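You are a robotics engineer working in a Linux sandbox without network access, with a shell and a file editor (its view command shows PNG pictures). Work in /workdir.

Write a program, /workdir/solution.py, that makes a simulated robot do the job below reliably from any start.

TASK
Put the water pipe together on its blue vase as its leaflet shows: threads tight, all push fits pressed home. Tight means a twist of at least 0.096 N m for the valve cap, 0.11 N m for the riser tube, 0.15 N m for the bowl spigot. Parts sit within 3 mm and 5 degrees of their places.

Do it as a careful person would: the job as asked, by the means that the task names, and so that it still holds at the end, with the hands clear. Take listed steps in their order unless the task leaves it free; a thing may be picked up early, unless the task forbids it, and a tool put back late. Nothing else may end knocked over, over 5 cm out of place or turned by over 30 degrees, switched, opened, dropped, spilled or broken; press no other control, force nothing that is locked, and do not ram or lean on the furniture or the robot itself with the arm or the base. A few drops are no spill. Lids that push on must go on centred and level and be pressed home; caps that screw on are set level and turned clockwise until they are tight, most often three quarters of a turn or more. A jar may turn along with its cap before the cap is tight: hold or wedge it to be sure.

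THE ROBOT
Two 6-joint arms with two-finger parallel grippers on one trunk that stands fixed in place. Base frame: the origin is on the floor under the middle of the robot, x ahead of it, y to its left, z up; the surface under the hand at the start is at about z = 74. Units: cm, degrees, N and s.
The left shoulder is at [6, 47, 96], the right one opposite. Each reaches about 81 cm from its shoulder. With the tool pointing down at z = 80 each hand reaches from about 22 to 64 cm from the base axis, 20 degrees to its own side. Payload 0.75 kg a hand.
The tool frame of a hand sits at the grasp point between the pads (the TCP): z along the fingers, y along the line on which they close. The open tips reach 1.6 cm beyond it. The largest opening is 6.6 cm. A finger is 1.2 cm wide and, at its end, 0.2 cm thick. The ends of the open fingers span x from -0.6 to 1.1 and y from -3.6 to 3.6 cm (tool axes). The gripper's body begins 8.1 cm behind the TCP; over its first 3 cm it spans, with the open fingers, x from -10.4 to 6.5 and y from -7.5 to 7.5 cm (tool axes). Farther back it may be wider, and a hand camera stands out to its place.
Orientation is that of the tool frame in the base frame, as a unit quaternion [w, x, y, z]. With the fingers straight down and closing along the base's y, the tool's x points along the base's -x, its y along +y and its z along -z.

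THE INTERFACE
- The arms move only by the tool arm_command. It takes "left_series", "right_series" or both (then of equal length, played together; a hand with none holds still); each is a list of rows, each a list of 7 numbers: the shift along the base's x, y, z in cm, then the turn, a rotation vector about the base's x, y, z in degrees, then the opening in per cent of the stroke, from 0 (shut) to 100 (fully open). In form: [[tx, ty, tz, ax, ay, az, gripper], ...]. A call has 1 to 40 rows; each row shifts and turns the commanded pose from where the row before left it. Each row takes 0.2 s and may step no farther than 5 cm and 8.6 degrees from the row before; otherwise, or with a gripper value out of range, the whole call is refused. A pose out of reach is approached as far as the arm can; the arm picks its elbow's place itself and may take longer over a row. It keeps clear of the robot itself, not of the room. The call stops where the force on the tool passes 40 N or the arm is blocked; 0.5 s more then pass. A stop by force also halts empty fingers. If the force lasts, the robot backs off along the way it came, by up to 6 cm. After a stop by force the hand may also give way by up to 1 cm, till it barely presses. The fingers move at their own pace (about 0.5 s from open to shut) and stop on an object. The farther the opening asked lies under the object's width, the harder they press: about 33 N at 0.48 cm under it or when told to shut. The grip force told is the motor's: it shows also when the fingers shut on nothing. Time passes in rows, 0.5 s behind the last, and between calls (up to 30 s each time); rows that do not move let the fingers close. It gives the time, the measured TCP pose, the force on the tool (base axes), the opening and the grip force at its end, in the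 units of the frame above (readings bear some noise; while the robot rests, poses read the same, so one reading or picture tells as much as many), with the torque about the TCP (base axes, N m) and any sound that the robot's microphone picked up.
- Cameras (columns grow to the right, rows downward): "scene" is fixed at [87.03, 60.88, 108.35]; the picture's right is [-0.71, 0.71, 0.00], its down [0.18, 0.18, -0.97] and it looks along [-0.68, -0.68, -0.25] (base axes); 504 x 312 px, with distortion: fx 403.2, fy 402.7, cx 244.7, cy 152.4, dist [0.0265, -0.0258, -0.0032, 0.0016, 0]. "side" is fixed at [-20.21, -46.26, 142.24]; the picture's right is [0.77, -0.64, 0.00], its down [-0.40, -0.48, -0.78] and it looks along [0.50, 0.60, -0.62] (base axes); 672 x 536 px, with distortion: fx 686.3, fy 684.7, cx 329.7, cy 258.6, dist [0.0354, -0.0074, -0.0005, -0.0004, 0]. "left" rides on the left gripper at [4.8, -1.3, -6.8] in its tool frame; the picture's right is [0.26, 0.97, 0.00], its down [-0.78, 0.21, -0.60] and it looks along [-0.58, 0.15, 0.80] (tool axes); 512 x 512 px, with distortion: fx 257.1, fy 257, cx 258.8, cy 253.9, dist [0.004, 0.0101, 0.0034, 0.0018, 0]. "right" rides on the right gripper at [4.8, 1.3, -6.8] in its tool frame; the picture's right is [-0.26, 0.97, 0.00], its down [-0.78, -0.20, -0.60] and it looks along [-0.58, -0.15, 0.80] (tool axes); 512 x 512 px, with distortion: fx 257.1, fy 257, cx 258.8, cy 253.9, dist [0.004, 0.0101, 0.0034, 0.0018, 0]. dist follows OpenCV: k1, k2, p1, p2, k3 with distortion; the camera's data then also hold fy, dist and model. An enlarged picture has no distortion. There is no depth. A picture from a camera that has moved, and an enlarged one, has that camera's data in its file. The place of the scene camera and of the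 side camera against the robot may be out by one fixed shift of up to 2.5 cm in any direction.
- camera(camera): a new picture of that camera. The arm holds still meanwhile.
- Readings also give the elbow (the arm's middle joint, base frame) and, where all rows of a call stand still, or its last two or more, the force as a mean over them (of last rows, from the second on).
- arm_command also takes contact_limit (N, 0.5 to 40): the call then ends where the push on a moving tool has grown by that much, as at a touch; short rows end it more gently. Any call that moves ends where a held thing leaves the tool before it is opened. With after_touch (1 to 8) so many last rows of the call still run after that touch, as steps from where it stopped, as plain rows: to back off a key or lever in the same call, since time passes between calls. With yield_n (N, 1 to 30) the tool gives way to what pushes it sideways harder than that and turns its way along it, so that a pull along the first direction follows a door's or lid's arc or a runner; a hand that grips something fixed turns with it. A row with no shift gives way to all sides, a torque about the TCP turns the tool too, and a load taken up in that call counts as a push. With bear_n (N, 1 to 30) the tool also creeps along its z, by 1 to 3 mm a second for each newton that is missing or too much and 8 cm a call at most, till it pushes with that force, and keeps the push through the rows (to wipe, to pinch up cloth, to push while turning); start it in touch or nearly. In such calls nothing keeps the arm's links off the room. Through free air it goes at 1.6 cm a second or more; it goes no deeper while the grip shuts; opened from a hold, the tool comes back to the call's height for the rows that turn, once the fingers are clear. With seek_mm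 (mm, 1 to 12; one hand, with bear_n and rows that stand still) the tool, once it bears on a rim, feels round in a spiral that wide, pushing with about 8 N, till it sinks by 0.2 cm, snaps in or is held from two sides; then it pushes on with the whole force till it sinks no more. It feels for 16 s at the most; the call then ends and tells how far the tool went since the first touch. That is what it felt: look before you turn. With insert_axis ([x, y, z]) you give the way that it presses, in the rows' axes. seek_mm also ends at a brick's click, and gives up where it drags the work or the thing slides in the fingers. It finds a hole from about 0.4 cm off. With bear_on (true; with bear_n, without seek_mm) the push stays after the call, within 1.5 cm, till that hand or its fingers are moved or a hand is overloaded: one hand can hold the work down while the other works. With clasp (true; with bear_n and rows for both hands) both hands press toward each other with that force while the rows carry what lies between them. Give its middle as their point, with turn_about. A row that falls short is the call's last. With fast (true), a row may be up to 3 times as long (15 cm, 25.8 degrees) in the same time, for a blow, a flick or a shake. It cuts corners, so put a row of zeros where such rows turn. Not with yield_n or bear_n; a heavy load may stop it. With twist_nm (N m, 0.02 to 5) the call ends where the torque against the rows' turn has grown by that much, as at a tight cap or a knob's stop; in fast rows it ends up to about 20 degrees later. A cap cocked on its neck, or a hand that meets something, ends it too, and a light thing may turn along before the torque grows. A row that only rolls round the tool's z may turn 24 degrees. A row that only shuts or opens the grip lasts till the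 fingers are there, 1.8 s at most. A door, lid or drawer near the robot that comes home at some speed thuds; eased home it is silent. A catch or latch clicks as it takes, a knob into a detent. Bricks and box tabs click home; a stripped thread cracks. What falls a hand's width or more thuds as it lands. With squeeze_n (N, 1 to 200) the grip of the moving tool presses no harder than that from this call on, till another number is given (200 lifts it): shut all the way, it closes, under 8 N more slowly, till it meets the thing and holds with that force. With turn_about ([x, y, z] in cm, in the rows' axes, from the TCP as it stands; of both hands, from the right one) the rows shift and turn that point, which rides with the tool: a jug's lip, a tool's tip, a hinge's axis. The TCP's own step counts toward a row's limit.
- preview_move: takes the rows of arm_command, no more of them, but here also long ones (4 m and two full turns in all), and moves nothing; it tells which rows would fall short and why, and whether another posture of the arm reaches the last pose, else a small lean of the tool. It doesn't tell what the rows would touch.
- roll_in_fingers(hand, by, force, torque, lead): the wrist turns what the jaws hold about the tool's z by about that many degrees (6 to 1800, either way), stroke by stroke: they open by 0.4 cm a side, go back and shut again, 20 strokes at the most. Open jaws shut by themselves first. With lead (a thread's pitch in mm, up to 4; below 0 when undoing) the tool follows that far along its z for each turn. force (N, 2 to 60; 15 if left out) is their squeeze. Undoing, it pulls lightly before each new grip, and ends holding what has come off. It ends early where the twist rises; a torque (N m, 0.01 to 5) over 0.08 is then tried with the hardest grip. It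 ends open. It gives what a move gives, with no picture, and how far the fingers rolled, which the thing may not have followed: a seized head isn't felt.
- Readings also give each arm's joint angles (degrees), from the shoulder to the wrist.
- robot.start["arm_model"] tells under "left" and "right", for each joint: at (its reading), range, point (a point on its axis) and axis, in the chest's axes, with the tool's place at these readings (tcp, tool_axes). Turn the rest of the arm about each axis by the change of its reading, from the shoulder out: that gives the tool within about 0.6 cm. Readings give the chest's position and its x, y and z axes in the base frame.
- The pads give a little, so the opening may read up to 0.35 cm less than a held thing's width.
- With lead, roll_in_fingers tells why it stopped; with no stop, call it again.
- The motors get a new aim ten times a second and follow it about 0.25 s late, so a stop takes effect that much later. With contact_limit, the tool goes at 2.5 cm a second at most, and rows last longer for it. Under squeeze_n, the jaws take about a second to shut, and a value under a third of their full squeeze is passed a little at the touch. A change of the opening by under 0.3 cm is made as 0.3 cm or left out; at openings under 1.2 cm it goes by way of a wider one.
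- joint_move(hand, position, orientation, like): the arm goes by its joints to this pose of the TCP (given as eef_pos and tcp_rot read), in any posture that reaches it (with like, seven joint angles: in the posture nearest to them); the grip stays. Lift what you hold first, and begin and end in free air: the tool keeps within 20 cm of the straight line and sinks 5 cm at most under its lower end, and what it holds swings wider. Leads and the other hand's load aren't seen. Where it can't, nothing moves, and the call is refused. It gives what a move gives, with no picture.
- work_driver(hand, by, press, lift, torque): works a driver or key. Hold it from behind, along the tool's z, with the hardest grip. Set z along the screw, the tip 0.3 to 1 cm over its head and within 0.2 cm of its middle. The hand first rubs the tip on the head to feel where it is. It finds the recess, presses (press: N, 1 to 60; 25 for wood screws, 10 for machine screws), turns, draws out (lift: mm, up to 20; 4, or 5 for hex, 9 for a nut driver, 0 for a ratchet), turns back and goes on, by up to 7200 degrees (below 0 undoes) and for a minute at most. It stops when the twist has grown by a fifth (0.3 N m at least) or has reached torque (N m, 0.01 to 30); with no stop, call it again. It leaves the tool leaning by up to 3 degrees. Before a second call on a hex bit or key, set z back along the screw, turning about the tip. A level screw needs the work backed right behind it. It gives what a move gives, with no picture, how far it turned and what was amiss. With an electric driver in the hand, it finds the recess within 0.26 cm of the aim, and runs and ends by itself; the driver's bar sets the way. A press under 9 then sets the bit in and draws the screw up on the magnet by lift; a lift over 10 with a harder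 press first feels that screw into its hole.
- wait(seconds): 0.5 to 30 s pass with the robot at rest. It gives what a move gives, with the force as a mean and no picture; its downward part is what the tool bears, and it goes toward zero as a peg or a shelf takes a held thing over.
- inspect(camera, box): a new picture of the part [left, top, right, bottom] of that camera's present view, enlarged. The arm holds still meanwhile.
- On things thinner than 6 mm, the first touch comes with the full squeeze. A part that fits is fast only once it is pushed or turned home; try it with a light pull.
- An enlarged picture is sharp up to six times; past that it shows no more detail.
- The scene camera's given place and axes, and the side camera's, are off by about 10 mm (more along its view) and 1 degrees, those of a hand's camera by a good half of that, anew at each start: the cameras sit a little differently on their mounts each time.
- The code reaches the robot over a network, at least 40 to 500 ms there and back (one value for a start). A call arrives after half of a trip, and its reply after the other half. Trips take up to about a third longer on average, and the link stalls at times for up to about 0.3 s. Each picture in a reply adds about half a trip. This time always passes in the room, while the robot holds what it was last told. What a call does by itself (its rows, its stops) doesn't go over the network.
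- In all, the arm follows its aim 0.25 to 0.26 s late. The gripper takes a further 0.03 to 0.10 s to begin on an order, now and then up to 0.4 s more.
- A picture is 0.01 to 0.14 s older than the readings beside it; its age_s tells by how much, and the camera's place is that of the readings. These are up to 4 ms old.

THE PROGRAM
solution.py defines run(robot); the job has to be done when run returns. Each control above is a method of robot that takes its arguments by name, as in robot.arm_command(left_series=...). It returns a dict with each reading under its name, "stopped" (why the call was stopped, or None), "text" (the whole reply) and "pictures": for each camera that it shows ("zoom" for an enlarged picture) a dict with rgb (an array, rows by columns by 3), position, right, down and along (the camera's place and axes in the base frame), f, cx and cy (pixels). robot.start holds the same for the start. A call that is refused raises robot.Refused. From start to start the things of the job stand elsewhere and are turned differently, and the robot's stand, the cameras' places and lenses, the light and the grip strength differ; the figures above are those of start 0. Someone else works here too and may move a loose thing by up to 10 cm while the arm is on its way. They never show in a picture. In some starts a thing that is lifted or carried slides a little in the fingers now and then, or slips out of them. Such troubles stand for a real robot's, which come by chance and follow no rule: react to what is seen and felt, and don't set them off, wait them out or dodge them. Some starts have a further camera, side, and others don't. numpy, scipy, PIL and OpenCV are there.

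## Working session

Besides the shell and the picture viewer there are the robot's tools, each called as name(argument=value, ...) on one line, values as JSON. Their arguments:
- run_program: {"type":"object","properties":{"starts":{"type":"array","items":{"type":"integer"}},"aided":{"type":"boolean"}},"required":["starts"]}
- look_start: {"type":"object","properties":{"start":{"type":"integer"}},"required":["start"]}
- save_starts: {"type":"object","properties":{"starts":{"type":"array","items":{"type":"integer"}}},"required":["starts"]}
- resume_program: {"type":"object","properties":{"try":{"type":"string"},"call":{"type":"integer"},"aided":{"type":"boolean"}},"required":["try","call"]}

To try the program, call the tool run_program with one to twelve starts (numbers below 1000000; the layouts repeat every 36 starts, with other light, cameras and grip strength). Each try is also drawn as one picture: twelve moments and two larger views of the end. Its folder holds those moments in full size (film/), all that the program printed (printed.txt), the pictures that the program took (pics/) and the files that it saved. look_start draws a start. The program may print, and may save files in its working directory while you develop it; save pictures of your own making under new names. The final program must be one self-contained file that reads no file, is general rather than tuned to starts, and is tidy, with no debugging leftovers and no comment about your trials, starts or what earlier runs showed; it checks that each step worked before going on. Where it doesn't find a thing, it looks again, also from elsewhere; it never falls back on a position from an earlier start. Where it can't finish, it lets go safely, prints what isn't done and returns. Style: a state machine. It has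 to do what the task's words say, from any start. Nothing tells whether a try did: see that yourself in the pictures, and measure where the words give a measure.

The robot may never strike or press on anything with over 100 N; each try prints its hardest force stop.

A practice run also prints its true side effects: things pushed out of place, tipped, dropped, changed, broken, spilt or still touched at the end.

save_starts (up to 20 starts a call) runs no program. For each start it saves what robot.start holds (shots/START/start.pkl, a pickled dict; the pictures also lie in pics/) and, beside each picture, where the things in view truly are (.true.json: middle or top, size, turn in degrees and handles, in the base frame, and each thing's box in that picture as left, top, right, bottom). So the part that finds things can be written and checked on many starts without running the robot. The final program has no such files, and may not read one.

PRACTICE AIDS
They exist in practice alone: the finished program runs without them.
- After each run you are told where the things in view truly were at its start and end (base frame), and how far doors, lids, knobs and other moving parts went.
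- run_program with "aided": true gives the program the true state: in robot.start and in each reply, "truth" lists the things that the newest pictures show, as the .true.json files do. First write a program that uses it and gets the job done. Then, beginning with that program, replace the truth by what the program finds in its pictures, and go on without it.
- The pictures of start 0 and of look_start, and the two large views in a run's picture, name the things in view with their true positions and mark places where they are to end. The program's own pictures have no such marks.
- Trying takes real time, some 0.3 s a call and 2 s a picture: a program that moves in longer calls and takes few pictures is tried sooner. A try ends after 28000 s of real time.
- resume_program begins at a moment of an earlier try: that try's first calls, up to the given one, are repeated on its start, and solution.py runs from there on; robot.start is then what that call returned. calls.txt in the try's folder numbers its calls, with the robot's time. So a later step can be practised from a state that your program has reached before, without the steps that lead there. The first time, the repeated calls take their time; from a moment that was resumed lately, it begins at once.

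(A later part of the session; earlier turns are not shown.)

```bash
cd /workdir/dev; W=175 ./rg 044_start152 1140 1260 | grep -v "pipe vas\|pipe whi\|pipe dis" | cut -c1-150 | head -120
```

```text
1140 pipe bow69 dis76 [47.06 -19.58] 123 [46.3 -18.8 83.0] 124.0 t0
1140 r orange seal False 0.33 0.83 -1 [46.82 -19.68 101.42] t0.8 loc [0.33 0.03 2.76] TRUE [46.2 -18.9 101.5] t2
1141 l 28 [44.72 -7.54 99.62] F [0.7 -1.9 -3.7] w 6.55 0.0 
1142 l orange seal ok 0.44 1.0 23 [46.64 -18.86 100.35] t13.6 loc [-0.72 -0.14 3.79] TRUE [46.2 -18.8 101.5] t2
1143 pipe bow66 dis79 [47.11 -19.58] 123 [46.3 -18.8 83.0] 124.0 t0
1143 l orange seal False 0.5 1.0 38 [46.65 -18.87 100.35] t13.5 loc [-0.72 -0.14 3.79] TRUE [46.2 -18.8 101.5] t2
1144 r 5 [46.1 -18.37 102.87] F [-8.2 -7.4 -4.3] w 2.07 2.9 miss [-1.4 1.7 0.2]
1145 r 5 [46.33 -18.53 102.89] F [-4.6 -3.3 -2.2] w 2.07 3.1 miss [0.8 0.3 0.3]
1146 l 16 [44.89 -7.43 99.68] F [0.1 -1.2 0.9] w 6.55 0.0 
1147 l orange seal False 0.29 1.0 -1 [47.19 -19.52 99.96] t0.7 loc [-0.72 -0.14 3.8] TRUE [46.7 -19.2 101.2] t14
1148 pipe bow68 dis81 [47.1 -19.54] 123 [46.3 -18.8 83.0] 124.0 t0
1148 l orange seal ok 0.4 1.0 6 [47.1 -19.06 99.57] t13.0 loc [-1.43 -0.42 3.98] TRUE [46.8 -19.2 101.2] t14
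1149 r 6 [45.95 -18.31 102.59] F [-8.8 -8.8 -5.] w 2.07 2.6 miss [-1.9 -0.5 -1.1]
1150 r 5 [46.18 -18.19 102.8] F [-10.4 -8.3 -4.3] w 2.07 3.3 miss [0.4 0.9 1.]
1151 pipe bow?15 dis84 [47.11 -19.54] 123 [46.3 -18.8 83.0] 124.0 t0
1151 r orange seal False 0.32 0.83 -1 [46.97 -19.39 99.53] t0.3 loc [-1.43 -0.43 4.] TRUE [46.7 -19.1 101.4] t27
1152 pipe bow66 dis80 [47.11 -19.55] 123 [46.3 -18.8 83.0] 124.0 t0
1152 l orange seal False 0.26 1.0 -1 [46.98 -19.4 99.54] t0.3 loc [-1.43 -0.43 4.] TRUE [46.7 -19.1 101.4] t27
1153 r 5 [46.28 -18.33 102.51] F [5.1 5.7 0.3] w 2.07 2.6 miss [1.3 -1. 0.5]
1154 r 5 [46.29 -18.35 102.44] F [10.5 8.7 3.5] w 2.07 2.6 miss [1.4 -1.1 -0.4]
1155 r 4 [46.1 -18.28 102.48] F [5.1 4.4 0.3] w 2.07 2.8 miss [-0.8 -0.6 -0.1]
1156 r 3 [46.21 -18.23 102.31] F [8.3 5.8 5.1] w 2.07 2.4 miss [0.7 -0. 6.3]
1157 pipe bow73 dis80 [47.12 -19.56] 123 [46.3 -18.8 83.0] 124.0 t0
1157 l orange seal False 0.34 1.0 -1 [47.12 -19.53 99.1] t0.7 loc [-1.43 -0.43 4.] TRUE [46.7 -19.2 100.9] t27
1158 r 2 [46.21 -18.22 102.24] F [9. 7.3 4.6] w 2.07 2.8 miss [1.2 0.6 5.7]
1159 pipe bow66 dis80 [47.13 -19.58] 123 [46.3 -18.8 83.0] 124.0 t0
1159 l orange seal False 0.35 1.0 -1 [47.12 -19.51 99.04] t0.7 loc [-1.43 -0.43 4.] TRUE [46.7 -19.2 100.8] t27
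1160 r 2 [46.08 -18.31 102.18] F [10.1 9.2 5.5] w 2.07 2.7 miss [0.6 0.8 5.]
1161 pipe bow69 dis81 [47.12 -19.59] 123 [46.3 -18.8 83.0] 124.0 t0
1161 l orange seal ok 0.42 1.0 12 [47.01 -19.3 99.32] t13.4 loc [-1.69 -0.61 3.45] TRUE [46.6 -19.3 100.8] t27
1162 r 8 [46.42 -18.95 102.84] F [-4.5 -8.9 12.1] w 2.07 2.7 miss [3.8 -5.2 16.5]
1163 pipe bow66 dis73 [47.13 -19.6] 123 [46.3 -18.8 83.0] 124.0 t0
1163 l orange seal False 0.2 0.94 -1 [47.43 -20.54 100.12] t2.4 loc [-1.69 -0.61 3.44] TRUE [47.0 -20.2 101.7] t38
1164 r 12 [46.46 -18.8 102.91] F [1.8 -6.9 13.2] w 2.07 2.8 miss [8.1 -12.6 17.3]
1165 pipe bow66 dis72 [47.14 -19.6] 123 [46.3 -18.8 83.0] 124.0 t0
1165 l orange seal False 0.18 0.92 -1 [47.49 -20.37 100.2] t2.4 loc [-1.69 -0.61 3.44] TRUE [47.0 -20.1 101.8] t39
1166 r 2 [46.49 -18.73 102.74] F [4.8 -2.3 16.9] w 2.07 2.7 miss [8.6 -12.8 15.6]
1167 pipe bow69 dis70 [47.15 -19.59] 123 [46.3 -18.8 83.0] 124.0 t0
1167 l orange seal False 0.19 0.93 -1 [47.49 -20.31 100.03] t2.1 loc [-1.69 -0.61 3.44] TRUE [47.0 -20.0 101.6] t39
1168 r 2 [46.51 -18.75 102.65] F [6.1 -1.6 15.5] w 2.07 2.4 miss [9. -12.8 14.5]
1169 pipe bow71 dis68 [47.14 -19.6] 123 [46.3 -18.8 83.0] 124.0 t0
1169 l orange seal False 0.21 0.94 -1 [47.53 -20.31 99.91] t2.1 loc [-1.69 -0.61 3.44] TRUE [47.0 -20.0 101.5] t39
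1169 PRINT In 'fit': the orange seal did not go in.
1169 STATE recover orange seal 2389s cpu 543 283M
1170 r 3 [46.46 -18.81 102.79] F [-3.4 -11.8 7.] w 2.07 2.7 miss [-0.7 -0.7 -3.3]
1170 STATE choose orange seal 2390s cpu 543 283M
1170 STATE carry orange seal 2390s cpu 543 283M
1170 ERRAND right orange seal 2.93 fit [-0.25 3.04] tilts 39.34 39.71
1170 STATE fit orange seal 2390s cpu 543 283M
1171 r 40 [44.95 -18.07 102.99] F [6.9 3.3 0.2] w 2.25 7.3 {'heard': 'pop'}
1172 r 8 [44.94 -18.1 102.99] F [5.5 2.9 -0.5] w 2.25 6.6 
1173 Z ball 87.5/88.3/89.1 colla 89.3/90.6/91.9 bead 91.9/93.4/94.9 dish 94.9/95.7/96.5 white 83.0/84.3/85.5 hub 77.0/83.1/89.1 valve 87.7/88.7/89.7 b
1173 pipe bow66 dis46 [47.13 -19.73] 123 [46.4 -18.8 83.1] 125.0 t0
1173 r orange seal False 0.28 0.88 -1 [46.17 -18.29 100.01] t2.5 loc [-1.69 -0.61 3.44] TRUE [45.1 -16.7 102.3] t47
1174 l 16 [44.39 -8.35 102.08] F [1.6 -0.4 -2.8] w 6.55 0.1 
1175 Z ball 87.5/88.3/89.1 colla 89.3/90.6/91.9 bead 91.9/93.4/94.9 dish 94.9/95.7/96.5 white 83.0/84.3/85.5 hub 77.0/83.1/89.1 valve 87.7/88.7/89.7 b
1175 pipe col65 bow59 val?52 hub65!13 dis78 [47.06 -19.62] 124 [46.4 -18.8 83.1] 125.0 t0
1175 l orange seal False 0.33 0.96 -1 [46.14 -18.12 100.1] t2.5 loc [-1.69 -0.6 3.44] TRUE [45.0 -16.8 102.3] t47
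1176 pipe bow63 dis75 [47.06 -19.61] 124 [46.4 -18.8 83.1] 125.0 t0
1176 l orange seal ok 0.36 0.99 7 [46.07 -17.81 100.57] t18.7 loc [-0.92 -0.45 3.42] TRUE [45.0 -16.8 102.3] t47
1177 r 8 [45.98 -19.27 102.56] F [-6.3 -3.4 -2.] w 2.25 6.6 miss [0.1 -1.3 -0.5]
1178 l 18 [40.82 -9.22 99.16] F [4.7 -5.8 -2.] w 6.55 0.1 
1179 l orange seal False 0.38 1.0 -1 [47.03 -19.68 99.96] t0.6 loc [-0.92 -0.45 3.42] TRUE [46.2 -18.0 101.5] t28
1180 pipe bow66 dis79 [47.06 -19.6] 124 [46.4 -18.8 83.1] 125.0 t0
1180 l orange seal False 0.44 1.0 -1 [47.03 -19.68 99.96] t0.6 loc [-0.92 -0.45 3.42] TRUE [46.2 -18.0 101.5] t28
1181 r 5 [46.05 -19.12 102.14] F [-0.1 0.5 1.8] w 2.25 7.3 miss [0.7 -0.1 0.2]
1182 pipe bow?15 dis72 [47.06 -19.61] 124 [46.4 -18.8 83.1] 125.0 t0
1182 r orange seal False 0.31 0.91 -1 [46.99 -19.68 99.46] t0.4 loc [-0.92 -0.45 3.4] TRUE [46.2 -17.9 101.0] t29
1183 pipe bow68 dis81 [47.06 -19.62] 124 [46.4 -18.8 83.1] 125.0 t0
1183 l orange seal False 0.45 1.0 49 [46.99 -19.69 99.46] t0.4 loc [-0.92 -0.45 3.4] TRUE [46.2 -17.9 101.0] t29
1184 r 4 [46.01 -19.12 102.] F [1. 0. 2.7] w 2.25 6.6 miss [-0.2 0.8 0.8]
1185 r 5 [45.99 -19.13 101.95] F [-0.7 0.7 2.] w 2.25 6.9 miss [-0.3 0.7 0.3]
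1186 r 4 [45.98 -19.23 101.03] F [1.6 0.7 2.9] w 2.25 6.8 miss [-0.4 -0.1 -0.9]
1187 pipe bow68 dis84 [47.07 -19.65] 124 [46.4 -18.8 83.1] 125.0 t0
1187 l orange seal False 0.27 1.0 -1 [46.96 -19.64 98.39] t0.3 loc [-0.92 -0.45 3.4] TRUE [46.1 -18.0 99.9] t29
1188 r 4 [46.18 -19.14 100.72] F [2.5 1. 7.2] w 2.25 6.6 miss [1.5 1. 4.7]
1189 pipe bow62!17 dis80 [47.21 -19.59] 124 [46.3 -18.8 83.0] 125.0 t1
1189 l orange seal False 0.25 1.0 -1 [47.19 -19.54 98.09] t1.1 loc [-0.92 -0.45 3.4] TRUE [46.3 -18.0 99.6] t29
1190 r 1 [46.13 -19.11 100.72] F [0.3 0.8 0.4] w 3.36 0.0 
1191 r 9 [45.31 -20.59 104.11] F [0.8 -0.1 -3.2] w 3.36 0.0 miss [-1.4 -0.3 -2.6]
1192 pipe bow?33 dis83 [47.12 -19.69] 124 [46.4 -18.8 83.1] 125.0 t0
1192 l orange seal False 0.12 0.99 -1 [47.07 -19.7 98.09] t0.3 loc [-0. 0. 1.91] TRUE [46.0 -14.7 96.6] t146
1192 STATE choose orange seal 2434s cpu 554 283M
1192 STATE fasten orange seal 2434s cpu 554 283M
1192 STATE press orange seal 2434s cpu 554 283M
1193 r 24 [46.57 -19.17 103.37] F [-7.1 -5. -3.8] w 3.36 0.0 
1194 pipe bow79 dis79 [47.18 -19.59] 124 [46.4 -18.8 83.1] 125.0 t0
1194 r orange seal False 0.24 0.95 -1 [47.12 -19.6 98.09] t0.3 loc [0. 0. 1.91] TRUE [46.0 -14.7 96.6] t146
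1195 r orange seal False 0.25 0.94 -1 [47.12 -19.6 98.09] t0.3 loc [0. 0. 1.91] TRUE [46.0 -14.7 96.6] t146
1196 l 16 [41.36 -8.85 98.22] F [0.3 -0.9 2.6] w 6.55 0.0 
1197 l orange seal False 0.18 0.96 -1 [47.12 -19.6 98.09] t0.3 loc [0. 0. 1.91] TRUE [46.0 -14.7 96.6] t146
1197 PRINT In 'press': the orange seal was not seen where it should be.
1197 STATE recover orange seal 2446s cpu 556 283M
1198 r 1 [46.58 -19.12 103.36] F [0.4 0.2 -0.1] w 4.14 0.0 
1199 r 3 [46.64 -19.07 103.32] F [3.9 2.4 3.4] w 4.14 0.1 miss [0.4 0.3 0.4]
1199 STATE choose orange seal 2449s cpu 556 283M
1200 r 22 [35.67 -20.27 102.9] F [3.1 4.7 1.4] w 6.6 0.1 
1201 r vase ok 0.65 0.4 4 [47.41 -19.61 79.27] t0.4 TRUE [46.4 -18.8 79.2] t0
1202 r valve cap ok 0.54 0.7 1 [49.9 -23.01 88.71] t0.1 loc [-4.09 0. 10.78] TRUE [48.8 -22.1 88.7] t0
1202 r black seal ok 0.8 0.48 8 [45.01 -16.17 88.99] t0.1 loc [4.1 0. 11.14] TRUE [44.0 -15.4 89.0] t0
1202 r hub ok 0.58 0.43 0 [47.31 -19.55 83.] t0.2 loc [-0.02 -0.03 -6.02] TRUE [46.4 -18.8 83.1] t0
1203 r 17 [42.68 -20.04 105.45] F [-3.6 -4.5 -1.5] w 6.6 0.0 
1204 r orange seal False 0.17 1.0 -1 [47.27 -19.53 98.09] t0.3 loc [0. 0. 1.91] TRUE [46.0 -14.7 96.6] t146
1205 r 30 [49.06 -26.52 100.6] F [-6.4 0.1 -0.3] w 6.6 0.0 
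1206 r orange seal False 0.52 1.0 -1 [47.27 -19.53 98.09] t0.3 loc [0. 0. 1.91] TRUE [46.0 -14.7 96.6] t146
1207 r 40 [40.32 -21.9 102.28] F [0.6 -0.5 2.9] w 6.6 0.0 
1208 r 4 [40.3 -21.9 102.24] F [1.2 -0.9 1.9] w 6.6 0.0 
1209 r orange seal False 0.39 1.0 -1 [47.27 -19.53 98.09] t0.3 loc [0. 0. 1.91] TRUE [46.0 -14.7 96.6] t146
1210 l 40 [26.36 43.94 110.96] F [4.1 -1.1 1.9] w 6.55 0.1 
1211 r 32 [42.21 -16.42 101.6] F [-4. -5.6 -2.] w 6.6 0.0 
1215 r 30 [50.68 -29.65 96.61] F [1.2 0.4 2.7] w 6.6 0.1 
1219 r 32 [39.64 -9.01 97.57] F [0.1 0.8 1.9] w 6.6 0.1 
1223 r 24 [34.65 -21.3 93.5] F [3.7 5. -1.1] w 6.6 0.1 
1227 r 39 [27.87 -42.49 111.32] F [-0.1 0.4 -1.2] w 6.6 0.0 
1228 l 28 [41.37 10.92 96.] F [-3.2 3.2 -0.2] w 6.55 0.0 
1232 l 28 [26.65 44.03 110.81] F [2.8 -2. 1.4] w 6.55 0.1 
1233 r 25 [27.13 -14.99 97.62] F [-2.9 -5.3 -1.8] w 6.6 0.0 
1237 r 32 [52.37 -36.03 96.7] F [-1.2 0.1 1.6] w 6.6 0.1 
1241 r 20 [43.18 -30.89 93.72] F [5.1 1.4 -0.4] w 6.6 0.1 
1245 l 24 [40.08 19.27 95.71] F [-5.3 3.2 -0.9] w 6.55 0.0 
```

```bash
cd /workdir/dev; W=175 ./rg 044_start152 1120 1140 | cut -c1-150; W=175 ./rg 044_start152 1252 1600 | grep "PRINT\|FOUND\|ERRAND\|orange seal ok\|CONFIRM" | cut -c1-150 | head -30; ls ../runs/044_start152/fit_11[34]*
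```

```text
1120 l 40 [26.5 43.96 110.43] F [3.1 -2. 1.8] w 6.55 0.1 
1121 l 5 [26.49 43.97 110.42] F [3.7 -2. 2.1] w 6.55 0.1 
1122 r 20 [41.76 -37.27 97.22] F [0.6 -0.1 -2.9] w 2.16 0.0 
1126 FOUND r orange seal 0.71 weak 0.7 [40.59 -39.25 75.] t0.5 TRUE [40.1 -38.5 75.0] t0
1126 ERRAND right orange seal 3.47 fit [0. 1.6] tilts 0.59 0.61
1126 STATE take orange seal 2308s cpu 529 283M
1127 r 20 [40.35 -38.68 81.82] F [0.8 0.4 1.] w 3.86 0.1 
1128 r orange seal ok 0.73 1.0 0 [40.57 -39.19 75.04] t0.6 TRUE [40.1 -38.5 75.0] t0
1129 r 7 [40.35 -38.71 78.95] F [1.5 -0.4 1.9] w 3.86 0.1 miss [0.2 0.3 -0.4]
1130 r orange seal ok 0.73 1.0 0 [40.57 -39.18 75.04] t0.5 TRUE [40.1 -38.5 75.0] t0
1131 r 5 [40.32 -38.69 77.43] F [0.9 0.5 2.6] w 3.86 0.0 miss [0. 0.8 0.6]
1132 r 5 [40.28 -38.74 76.72] F [0.7 1.7 2.2] w 3.86 0.0 miss [-0.2 0.5 -0.4]
1133 r 1 [40.3 -38.76 76.67] F [1.4 0.9 3.6] w 2.07 2.7 
1134 r 6 [40.14 -38.9 81.11] F [-1.4 -0.8 -3.8] w 2.07 3.2 miss [-1.9 -1.5 -1.]
1135 r orange seal False 0.34 0.8 -1 [40.38 -39.41 79.44] t0.5 loc [0.26 0. 2.7] TRUE [39.9 -38.7 79.4] t0
1136 l 40 [39.29 -16.05 85.5] F [-1.7 6. 2.8] w 6.55 0.1 
1137 l 3 [39.29 -16.07 85.51] F [-1.5 4.6 2.7] w 6.55 0.1 
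1138 l orange seal ok 0.49 0.84 0 [40.5 -39.29 79.61] t1.6 loc [0.33 0.03 2.76] TRUE [40.1 -38.7 79.6] t0
1138 STATE carry orange seal 2335s cpu 531 283M
1138 ERRAND right orange seal 2.71 fit [0.03 1.57] tilts 0.7 1.46
1138 STATE fit orange seal 2335s cpu 531 283M
1139 r 40 [45.89 -18.69 103.22] F [-6.4 -6.5 -4.5] w 2.07 3.1 
1140 pipe bow69 dis76 [47.06 -19.58] 123 [46.3 -18.8 83.0] 124.0 t0
1140 r orange seal False 0.33 0.83 -1 [46.82 -19.68 101.42] t0.8 loc [0.33 0.03 2.76] TRUE [46.2 -18.9 101.5] t2
1252 PRINT In 'choose': the orange seal was not found.
1303 PRINT In 'choose': the orange seal was not found.
1356 PRINT In 'choose': the orange seal was not found.
1405 PRINT In 'choose': the orange seal was not found.
1412 r orange seal ok 0.66 0.85 15 [46.86 -15.57 96.48] t144.5 loc [1.64 2.93 2.12] TRUE [46.0 -14.7 96.6] t146
1412 ERRAND right orange seal 19.55 [34.66 -0.8 86.5] [0. 0.4] tilts 23.44 69.67
1414 r orange seal ok 0.7 1.0 1 [46.82 -15.63 96.47] t145.2 loc [1.61 2.9 2.13] TRUE [46.0 -14.7 96.6] t146
1416 r orange seal ok 0.67 1.0 0 [46.84 -15.59 96.47] t145.6 loc [1.62 2.9 2.14] TRUE [46.0 -14.7 96.6] t146
1421 r orange seal ok 0.53 0.96 0 [46.67 -15.68 100.79] t146.4 loc [0.43 0. 0.64] TRUE [45.9 -14.8 101.0] t146
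1421 ERRAND right orange seal 15.34 [34.66 -0.79 86.5] [-0.24 0.52] tilts 22.04 69.62
1423 r orange seal ok 0.52 0.95 0 [34.96 -0.05 85.98] t119.8 loc [0.42 -0.01 0.66] TRUE [33.8 0.5 86.1] t121
1423 ERRAND left orange seal 12.88 fit [0. 1.6] tilts 69.62 72.54
1425 l orange seal ok 0.77 0.91 1 [34.94 -0.04 85.88] t120.9 loc [0.42 0.02 0.63] TRUE [33.7 0.5 85.9] t121
1427 l orange seal ok 0.74 0.93 0 [34.93 -0.04 85.83] t121.1 loc [0.41 0.02 0.63] TRUE [33.7 0.4 85.9] t121
1434 l orange seal ok 0.37 0.68 1 [34.89 -0.08 85.75] t117.3 loc [-1.41 -0.06 1.67] TRUE [33.6 0.4 85.8] t120
1434 ERRAND left orange seal 15.92 fit [-0.16 1.77] tilts 70.32 70.11
1438 l orange seal ok 0.36 0.68 0 [48. -19.1 101.47] t2.3 loc [-1.4 -0.04 1.73] TRUE [47.1 -18.2 101.6] t3
1440 r orange seal ok 0.54 0.67 5 [47.9 -19.11 101.52] t4.1 loc [-1.37 0. 1.7] TRUE [47.2 -18.2 101.6] t3
1441 r orange seal ok 0.5 0.68 1 [47.91 -19.11 101.52] t4.7 loc [-1.38 0.01 1.71] TRUE [47.2 -18.2 101.5] t3
1446 r orange seal ok 0.59 0.93 1 [47.07 -19.65 100.5] t1.6 loc [-1.36 0.01 1.72] TRUE [46.4 -18.8 100.5] t2
1447 r orange seal ok 0.71 0.93 2 [47.07 -19.66 100.52] t1.9 loc [-1.36 0.01 1.72] TRUE [46.4 -18.8 100.6] t2
1449 l orange seal ok 0.77 0.76 5 [47.13 -19.5 99.54] t0.8 loc [-1.4 -0. 1.61] TRUE [46.4 -18.7 99.5] t1
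1450 r orange seal ok 0.74 0.92 6 [47.14 -19.57 99.46] t0.8 loc [-1.47 0.01 1.69] TRUE [46.4 -18.7 99.5] t1
1457 r orange seal ok 0.79 0.93 1 [47.12 -19.59 98.6] t1.2 loc [-1.42 -0.01 1.69] TRUE [46.4 -18.8 98.7] t1
1459 r orange seal ok 0.81 0.93 1 [47.13 -19.58 97.63] t0.5 loc [-1.47 0.01 1.69] TRUE [46.4 -18.8 97.7] t1
1462 r orange seal ok 0.81 1.0 1 [47.16 -19.61 97.62] t0.4 loc [0.01 -0.03 1.44] TRUE [46.4 -18.8 97.7] t0
1466 r orange seal ok 0.75 0.94 1 [47.21 -19.57 97.61] t0.5 loc [0.03 -0.01 1.43] TRUE [46.4 -18.8 97.7] t0
1496 CONFIRM orange seal False 0.13 0.15 0
1498 l orange seal ok 0.74 1.0 0 [46.95 -19.64 97.5] t0.8 loc [0.02 -0.03 1.33] TRUE [46.4 -18.8 97.4] t0
1499 l orange seal ok 0.83 1.0 0 [46.93 -19.63 97.5] t0.6 loc [0.02 -0.03 1.33] TRUE [46.4 -18.8 97.4] t0
../runs/044_start152/fit_1130_0273_orange_seal.jpg
../runs/044_start152/fit_1135_0274_orange_seal.jpg
../runs/044_start152/fit_1138_0275_orange_seal.jpg
../runs/044_start152/fit_1140_0276_orange_seal.jpg
../runs/044_start152/fit_1142_0277_orange_seal.jpg
../runs/044_start152/fit_1143_0278_orange_seal.jpg
../runs/044_start152/fit_1147_0279_orange_seal.jpg
../runs/044_start152/fit_1148_0280_orange_seal.jpg
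```

```bash
cd /workdir/dev; cat src/d_vision.py
```

```text
# ---------------------------------------------------------------- fitting solids to pictures

class View:
    """A picture without distortion. Its pose is the camera's, with x right, y down and z ahead."""

    BINS = 12
    cast = np.ones(3, np.float32)

    def __init__(self, rgb, f, cx, cy, pose):
        self.rgb, self.f, self.centre, self.pose = rgb, f, np.array([cx, cy], float), pose
        self.size = np.array(rgb.shape[1::-1])
        self.smaller, self.source = {}, None

    @classmethod
    def of(cls, picture):
        rgb, f, cx, cy = np.asarray(picture["rgb"], np.uint8), picture["f"], picture["cx"], picture["cy"]
        if picture.get("dist") is not None:
            lens = np.array([[f, 0, cx], [0, picture.get("fy", f), cy], [0, 0, 1]])
            plain = np.array([[f, 0, cx], [0, f, cy], [0, 0, 1]])
            maps = cv2.initUndistortRectifyMap(lens, np.array(picture["dist"], float), None, plain,
                                               rgb.shape[1::-1], cv2.CV_32FC1)
            rgb = cv2.remap(rgb, *maps, cv2.INTER_CUBIC, borderMode=cv2.BORDER_REPLICATE)
        axes = np.array([picture["right"], picture["down"], picture["along"]], float).T
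        return cls(rgb, f, cx, cy, Pose(Rotation.from_matrix(axes).as_matrix(), picture["position"]))

    def shrunk(self, factor):
        factor = int(np.clip(round(factor), 1, 8))
        if factor > 1 and factor not in self.smaller:
            self.smaller[factor] = View(pooled(self.rgb, factor), self.f / factor,
                                        *((self.centre + 0.5) / factor - 0.5), self.pose)
            self.smaller[factor].source = self.crisp, self.size, factor
        return self.smaller.get(factor, self)

    def project(self, points):
        return self.f * points[..., :2] / np.maximum(points[..., 2:], 0.1) + self.centre

    def ray(self, uv):
        xy = (np.asarray(uv, float) - self.centre) / self.f
        return unit(np.concatenate([xy, np.ones_like(xy[..., :1])], -1))

    def holds(self, uv, margin=2):
        return ((uv >= margin) & (uv <= self.size - 1 - margin)).all(-1)

    def tone(self):
        """The colours on a scale on which equal contrasts count alike in light and shade."""
        return cv2.GaussianBlur(100 * np.log(self.rgb.astype(np.float32) + 40), (0, 0), 0.7)

    def prevailing(self):
        """The commonest hue of a picture, against its green; in a view of the grey table, the camera's colour cast."""
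        some = pooled(self.rgb.astype(np.float32) + 2, 6).reshape(-1, 3)
        some = some[some[:, 1] > 0.45 * np.percentile(some[:, 1], 85)]
        hues, middle = np.log(some / some[:, 1:2]), np.zeros(3)
        for width in (0.3, 0.2, 0.12, 0.08, 0.05, 0.05):
            middle = np.average(hues, 0, np.exp(-0.5 * (norm(hues - middle, axis=1) / width) ** 2) + 1e-12)
        return np.exp(middle).astype(np.float32)

    def colour(self):
        """Hue (degrees), saturation and brightness, balanced so that the grey table is neutral and of brightness 1."""
        rgb = cv2.GaussianBlur(self.rgb.astype(np.float32) + 2, (0, 0), 1.0) / self.cast
        some = rgb[::4, ::4].reshape(-1, 3)
        grey = some[(some.min(1) > 0.8 * some.max(1)) & (some[:, 1] > 0.45 * np.percentile(some[:, 1], 85))]
        table = np.median(grey, 0) if len(grey) > 0.03 * len(some) else np.full(3, 120, np.float32)
        hsv = cv2.cvtColor(rgb / table, cv2.COLOR_RGB2HSV)
        hsv[..., 0] = (hsv[..., 0] + 60) % 360 - 60
        return hsv

    def grain(self):
        """The picture's noise, as the slope that it causes where the picture is smoothest."""
        slope = (self.tone[:, 2:] - self.tone[:, :-2]) / 2
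        rough = cv2.blur(((slope - cv2.blur(slope, (7, 7))) ** 2).mean(2), (15, 15))
        return max(math.sqrt(np.percentile(rough[::5, ::5], 25)), 0.1)

    def crisp(self):
        """The pixels on crisp edges, which soft shadows and highlights lack: rows, columns, clearness, direction."""
        gx, gy = (cv2.Sobel(self.tone, cv2.CV_32F, 1 - k, k, scale=0.125) for k in (0, 1))
        sx, sy = (g - cv2.GaussianBlur(g, (0, 0), 2.5) for g in (gx, gy))
        mean = np.full((1, 3), 1 / 3, np.float32)
        xx, xy, yy, own = (cv2.transform(x, mean) for x in (gx * gx, gx * gy, gy * gy, gx * sx + gy * sy))
        slope = np.sqrt(xx + yy) + 1e-6
        own = np.minimum(1.5 * own / slope, slope)
        v, u = np.nonzero((own > 1.8 * self.grain)[1:-1, 1:-1])
        v, u = v + 1, u + 1
        direction = np.arctan2(*(cv2.blur(x, (3, 3))[v, u] for x in (2 * xy, xx - yy))) / 2
        du, dv = np.round(np.cos(direction)).astype(int), np.round(np.sin(direction)).astype(int)
        ridge = (slope[v, u] >= slope[v + dv, u + du]) & (slope[v, u] >= slope[v - dv, u - du])
        v, u = v[ridge], u[ridge]
        return v, u, 1 / (1 + (2.6 * self.grain / own[v, u]) ** 4 + (0.7 / own[v, u]) ** 2), direction[ridge]

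    def response(self):
        """For each edge direction, how clearly each pixel lies on or beside such an edge (0 to 1)."""
        (v, u, clear, direction), size, factor = self.source or (self.crisp, self.size, 1)
        maps = []
        for k in range(self.BINS):
            full = np.zeros(size[::-1], np.float32)
            full[v, u] = clear * np.maximum(np.cos(2 * direction - 2 * math.pi * k / self.BINS), 0) ** 4
            maps.append(np.tanh(3.5 * factor * cv2.GaussianBlur(pooled(full, factor), (0, 0), 1.0)))
        return np.stack(maps)


def pooled(image, factor):
    h, w = image.shape[0] // factor, image.shape[1] // factor
    return cv2.resize(image[:h * factor, :w * factor], (w, h), interpolation=cv2.INTER_AREA)


def sample(image, uv):
    uv = uv.astype(np.float32)
    return cv2.remap(image, uv[..., 0], uv[..., 1], cv2.INTER_LINEAR, borderMode=cv2.BORDER_REPLICATE)


class Outline:
    """The edges of a shape as a view would show them. Poses are in the camera's frame."""

    def __init__(self, view, shape, pose, blockers=(), spacing=3.0):
        step = spacing * max((pose @ shape.middle)[2], 3.0) / view.f
        place, tangent, _, outline = shape.edges(pose.inv.p, max(step, shape.radius / 70))
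        points, tangent = pose @ place, tangent @ pose.R.T
        seen = view.holds(view.project(points)) & (points[:, 2] > 0.5)
        seen[seen] = ~hidden(points[seen], blockers)
        self.share = seen.mean() if len(seen) else 0.0
        self.points, tangent, self.outer = points[seen], tangent[seen], outline[seen]
        self.uv = view.project(self.points)
        self.normal = unit(view.project(self.points + 0.01 * tangent) - self.uv)[:, ::-1] * [1, -1]
        self.weight = np.where(self.outer, 1.0, 0.7)
        self.length = len(self.uv) * max(step, shape.radius / 70)
        self.breadth = min(2.5, 0.25 * spacing / step)


def hidden(points, blockers):
    """Which points in the camera's frame lie behind one of these placed shapes."""
    behind = np.zeros(len(points), bool)
    for shape, pose in blockers:
        if not behind.all():
            behind[~behind] = shape.hides(pose.inv @ points[~behind], pose.inv.p)
    return behind


def in_line(shape, pose, other, where):
    a, b = pose @ shape.middle, where @ other.middle
    if norm(b) <= other.radius or norm(a) <= shape.radius:
        return True
    cone = math.degrees(math.asin(shape.radius / norm(a)) + math.asin(other.radius / norm(b)))
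    return angle(a, b) < cone and norm(b) - other.radius < norm(a) + shape.radius


def slide(view, outline, reach):
    """The score of an outline at every shift of up to reach pixels."""
    total = np.zeros((2 * reach + 1, 2 * reach + 1), np.float32)
    bins = np.round(np.arctan2(outline.normal[:, 1], outline.normal[:, 0]) / math.pi * View.BINS).astype(int) % View.BINS
    response, (w, h) = view.response, view.size
    corners = np.round(outline.uv).astype(int) - reach
    for (u, v), k, weight in zip(corners.tolist(), bins.tolist(), outline.weight.tolist()):
        u0, v0, u1, v1 = max(u, 0), max(v, 0), min(u + 2 * reach + 1, w), min(v + 2 * reach + 1, h)
        total[v0 - v:v1 - v, u0 - u:u1 - u] += weight * response[k, v0:v1, u0:u1]
    return total / (outline.weight.sum() + 3.0) * min(1.0, 0.5 + outline.share)


def search(view, shape, pose, reach, blockers=(), keep=1):
    """The best places for a shape within reach cm across the line of sight, as (score, pose)."""
    middle = pose @ shape.middle
    small = view.shrunk(view.f / max(norm(middle), 2.5 * shape.radius) * min(shape.radius, 2.5) / 22)
    outline = Outline(small, shape, pose, blockers, 2.0)
    pixels = int(np.clip(reach * small.f / middle[2], 2, 150))
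    score = slide(small, outline, pixels)
    v, u = np.nonzero(score >= cv2.dilate(score, np.ones((7, 7), np.uint8)))
    value = score[v, u] - 0.04 * ((u - pixels) ** 2 + (v - pixels) ** 2) / pixels ** 2
    found = []
    for i in np.argsort(-value)[:keep]:
        ray = small.ray(small.project(middle) + [u[i] - pixels, v[i] - pixels])
        found.append((float(value[i]), pose.turned(swing(middle, ray), np.zeros(3))))
    return found


def edges_near(view, outline, reach, most=5):
    """For each outline point, the offsets (pixels) of the clearest edges along its normal, and their clearness."""
    steps = np.arange(-reach - 4, reach + 5)
    across = outline.uv[:, None] + outline.normal[:, None] * steps[:, None]
    along = outline.normal[:, None, ::-1] * [1, -1]
    lines = [sample(view.tone, across + k * along) for k in outline.breadth * np.array([-1, -0.5, 0, 0.5, 1])]
    mean = sum(lines) / 5
    rise = (mean[:, 2:] - mean[:, :-2]) / 2
    slope = np.sqrt((rise ** 2).mean(2))
    low, mid, high = slope[:, 2:-4], slope[:, 3:-3] + 1e-6, slope[:, 4:-2]
    own = np.clip(mid - (rise[:, 3:-3] * (rise[:, :-6] + rise[:, 6:])).mean(2) / (2 * mid), 1e-3, mid + 1e-3)
    askew = (((lines[4] - lines[0])[:, 4:-4] / (2 * outline.breadth)) ** 2).mean(2)
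    clear = ((mid >= low) & (mid > high)) / (1 + (2.0 * view.grain / own) ** 4 + 0.35 / own + 8 * askew / mid ** 2)
    offset = steps[4:-4] + np.clip(0.5 * (high - low) / np.maximum(2 * mid - low - high, 1e-6), -0.5, 0.5)
    best = np.argsort(-clear * np.exp(-0.3 * (offset / reach) ** 2), 1)[:, :most]
    return np.take_along_axis(offset, best, 1), np.take_along_axis(clear, best, 1)


class Fit:
    """A shape drawn onto the edges of a view, starting from a guess whose covariance is doubt (cm, degrees)."""

    def __init__(self, view, shape, guess, blockers, doubt, begin=None):
        self.view, self.shape, self.pose, self.blockers = view, shape, begin or guess, blockers
        self.score, self.share, self.root, self.rest = 0.0, 0.0, np.zeros((6, 6)), np.zeros(6)
        prior = np.linalg.inv(doubt)
        size = view.f / max((guess @ shape.middle)[2], 3.0) * min(shape.radius, 2.5)
        self.fine = max(1.0, size / 110)
        for width in (size / 18, size / 40, size / 80, 0):
            if not self.improve(max(width, self.fine), guess, prior):
                self.score = self.share = 0.0
                break

    def improve(self, width, guess, prior):
        outline = self.outline = Outline(self.view, self.shape, self.pose, self.blockers, max(3.0, 1.5 * width))
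        if len(outline.uv) < 8:
            return False
        offset, clear = edges_near(self.view, outline, int(2.5 * width) + 1)
        X, n = outline.points, outline.normal
        pull = np.c_[n, -(n * X[:, :2]).sum(1) / X[:, 2]] * self.view.f / X[:, 2:]
        J = np.c_[pull, np.radians(cross(X - self.pose @ self.shape.middle, pull))]
        strayed = difference(self.pose, guess, self.shape.middle)
        change = np.zeros(6)
        for scale in np.linspace(width, max(0.6 * width, self.fine), 6):
            votes = clear * np.exp(-0.5 * (((J @ change)[:, None] - offset) / scale) ** 2) + 1e-9
            aim = (votes ** 2 * offset).sum(1) / (votes ** 2).sum(1)
            weight = outline.weight * votes.max(1) * min(1.0, 40.0 / len(X)) / (0.7 * scale) ** 2
            H, g = J.T @ (J * weight[:, None]), J.T @ (weight * aim)
            change = np.linalg.solve(H + prior, g - prior @ strayed)
        self.pose = nudged(self.pose, change, self.shape.middle)
        self.agreement = votes.max(1)
        self.score = float((self.agreement * outline.weight).sum() / (outline.weight.sum() + 2.0))
        self.share = outline.share
        self.root = np.linalg.cholesky(H + 1e-6 * np.eye(6)).T
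        self.rest = np.linalg.solve(self.root.T, g - H @ change)
        return True

    def weakest(self):
        """The least agreement among the halves of the outline, and among its lengthwise and crosswise edges."""
        uv = self.outline.uv - self.outline.uv.mean(0)
        axes = np.linalg.svd(uv, full_matrices=False)[2]
        halves = [*(axes @ uv.T > 0), abs(self.outline.normal @ axes[0]) > 0.7]
        return min(self.agreement[part].sum() / (part.sum() + 0.1) for half in halves for part in (half, ~half))

    def misfit(self, pose):
        """Six numbers, in standard deviations, that tell how badly another pose suits the same edges."""
        if self.shape.round:
            pose = spun_like(pose, self.pose)
        return self.root @ difference(pose, self.pose, self.shape.middle) - self.rest


def find(view, shape, guess, blockers, doubt):
    """The best fit of a shape anywhere that the doubt about the guess allows."""
    blockers = [blocker for blocker in blockers if in_line(shape, guess, *blocker)]
    if shape.round:
        spin = np.outer(*[np.r_[0, 0, 0, guess.axis]] * 2)
        doubt = (np.eye(6) - spin) @ doubt @ (np.eye(6) - spin) + 9 * spin
    middle = guess @ shape.middle
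    sight, swung = unit(middle), doubt[:3, 3:] @ np.linalg.inv(doubt[3:, 3:])
    loose = np.sqrt(np.diag(doubt[:3, :3] - 0.97 * swung @ doubt[3:, :3]).max())
    unlike = math.hypot(math.sqrt(sight @ doubt[:3, :3] @ sight) / norm(middle), math.radians(np.diag(doubt)[3:].max() ** 0.5))
    count = int((unlike * max(shape.radius, 2.5) / 0.09) ** 2)
    random, fits = np.random.default_rng(0), []
    for scale in (1.5, 0.4, 0.15, 0.05) if count > 40 else (1.5,):
        changes = random.multivariate_normal(np.zeros(6), scale * doubt, min(count, 24 if scale > 1 else 12))
        along = changes[:, 3:] @ swung.T
        changes[:, :3] = along + np.outer((changes[:, :3] - along) @ sight, sight)
        around = guess if scale > 0.3 else fits[0].pose
        starts = sorted((found for change in [np.zeros(6), *changes] for found in search(
            view, shape, nudged(around, change, shape.middle), 3 * loose * min(scale, 1) ** 0.5, blockers, 2)), key=first)
        fits += [Fit(view, shape, guess, blockers, doubt, pose) for score, pose in starts[-3:] if score >= starts[-1][0] - 0.1]
        fits.sort(key=lambda fit: -fit.score)
        if fits[0].score > 0.62:
            break
    return fits[0]
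```

```bash
cd /workdir/dev; cat mont.py | head -30; ls ../runs/044_start152/fit_1{13,14}* ; python3 - <<'E'
import cv2,glob,numpy as np
fs=sorted(glob.glob('/workdir/runs/044_start152/fit_11[34]*'))+sorted(glob.glob('/workdir/runs/044_start152/fit_120[469]*orange*'))
ims=[cv2.imread(f) for f in fs][:12]
while len(ims)%4: ims.append(0*ims[0])
cv2.imwrite('/tmp/t.png',np.vstack([np.hstack(ims[i:i+4]) for i in range(0,len(ims),4)]))
E
```

```text
import sys
from PIL import Image, ImageDraw
# usage: mont.py out cols size [r] files...
out,cols,size=sys.argv[1],int(sys.argv[2]),int(sys.argv[3]); fs=sys.argv[4:]
rot=fs[0]=='r'
if rot: fs=fs[1:]
ims=[Image.open(f).convert('RGB') for f in fs]
h=max(int(size*im.height/im.width) for im in ims); h=min(h,size)
W=Image.new('RGB',(cols*size,-(-len(fs)//cols)*h))
for i,(f,im) in enumerate(zip(fs,ims)):
    k=min(size/im.width,h/im.height); im=im.resize((int(im.width*k),int(im.height*k)),Image.LANCZOS)
    if rot: im=im.rotate(180)
    ImageDraw.Draw(im).text((2,2),f.split('/')[-1],fill=(255,255,0))
    W.paste(im,(i%cols*size,i//cols*h))
W.save(out)
../runs/044_start152/fit_1130_0273_orange_seal.jpg
../runs/044_start152/fit_1135_0274_orange_seal.jpg
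../runs/044_start152/fit_1138_0275_orange_seal.jpg
../runs/044_start152/fit_1140_0276_orange_seal.jpg
../runs/044_start152/fit_1142_0277_orange_seal.jpg
../runs/044_start152/fit_1143_0278_orange_seal.jpg
../runs/044_start152/fit_1147_0279_orange_seal.jpg
../runs/044_start152/fit_1148_0280_orange_seal.jpg
```

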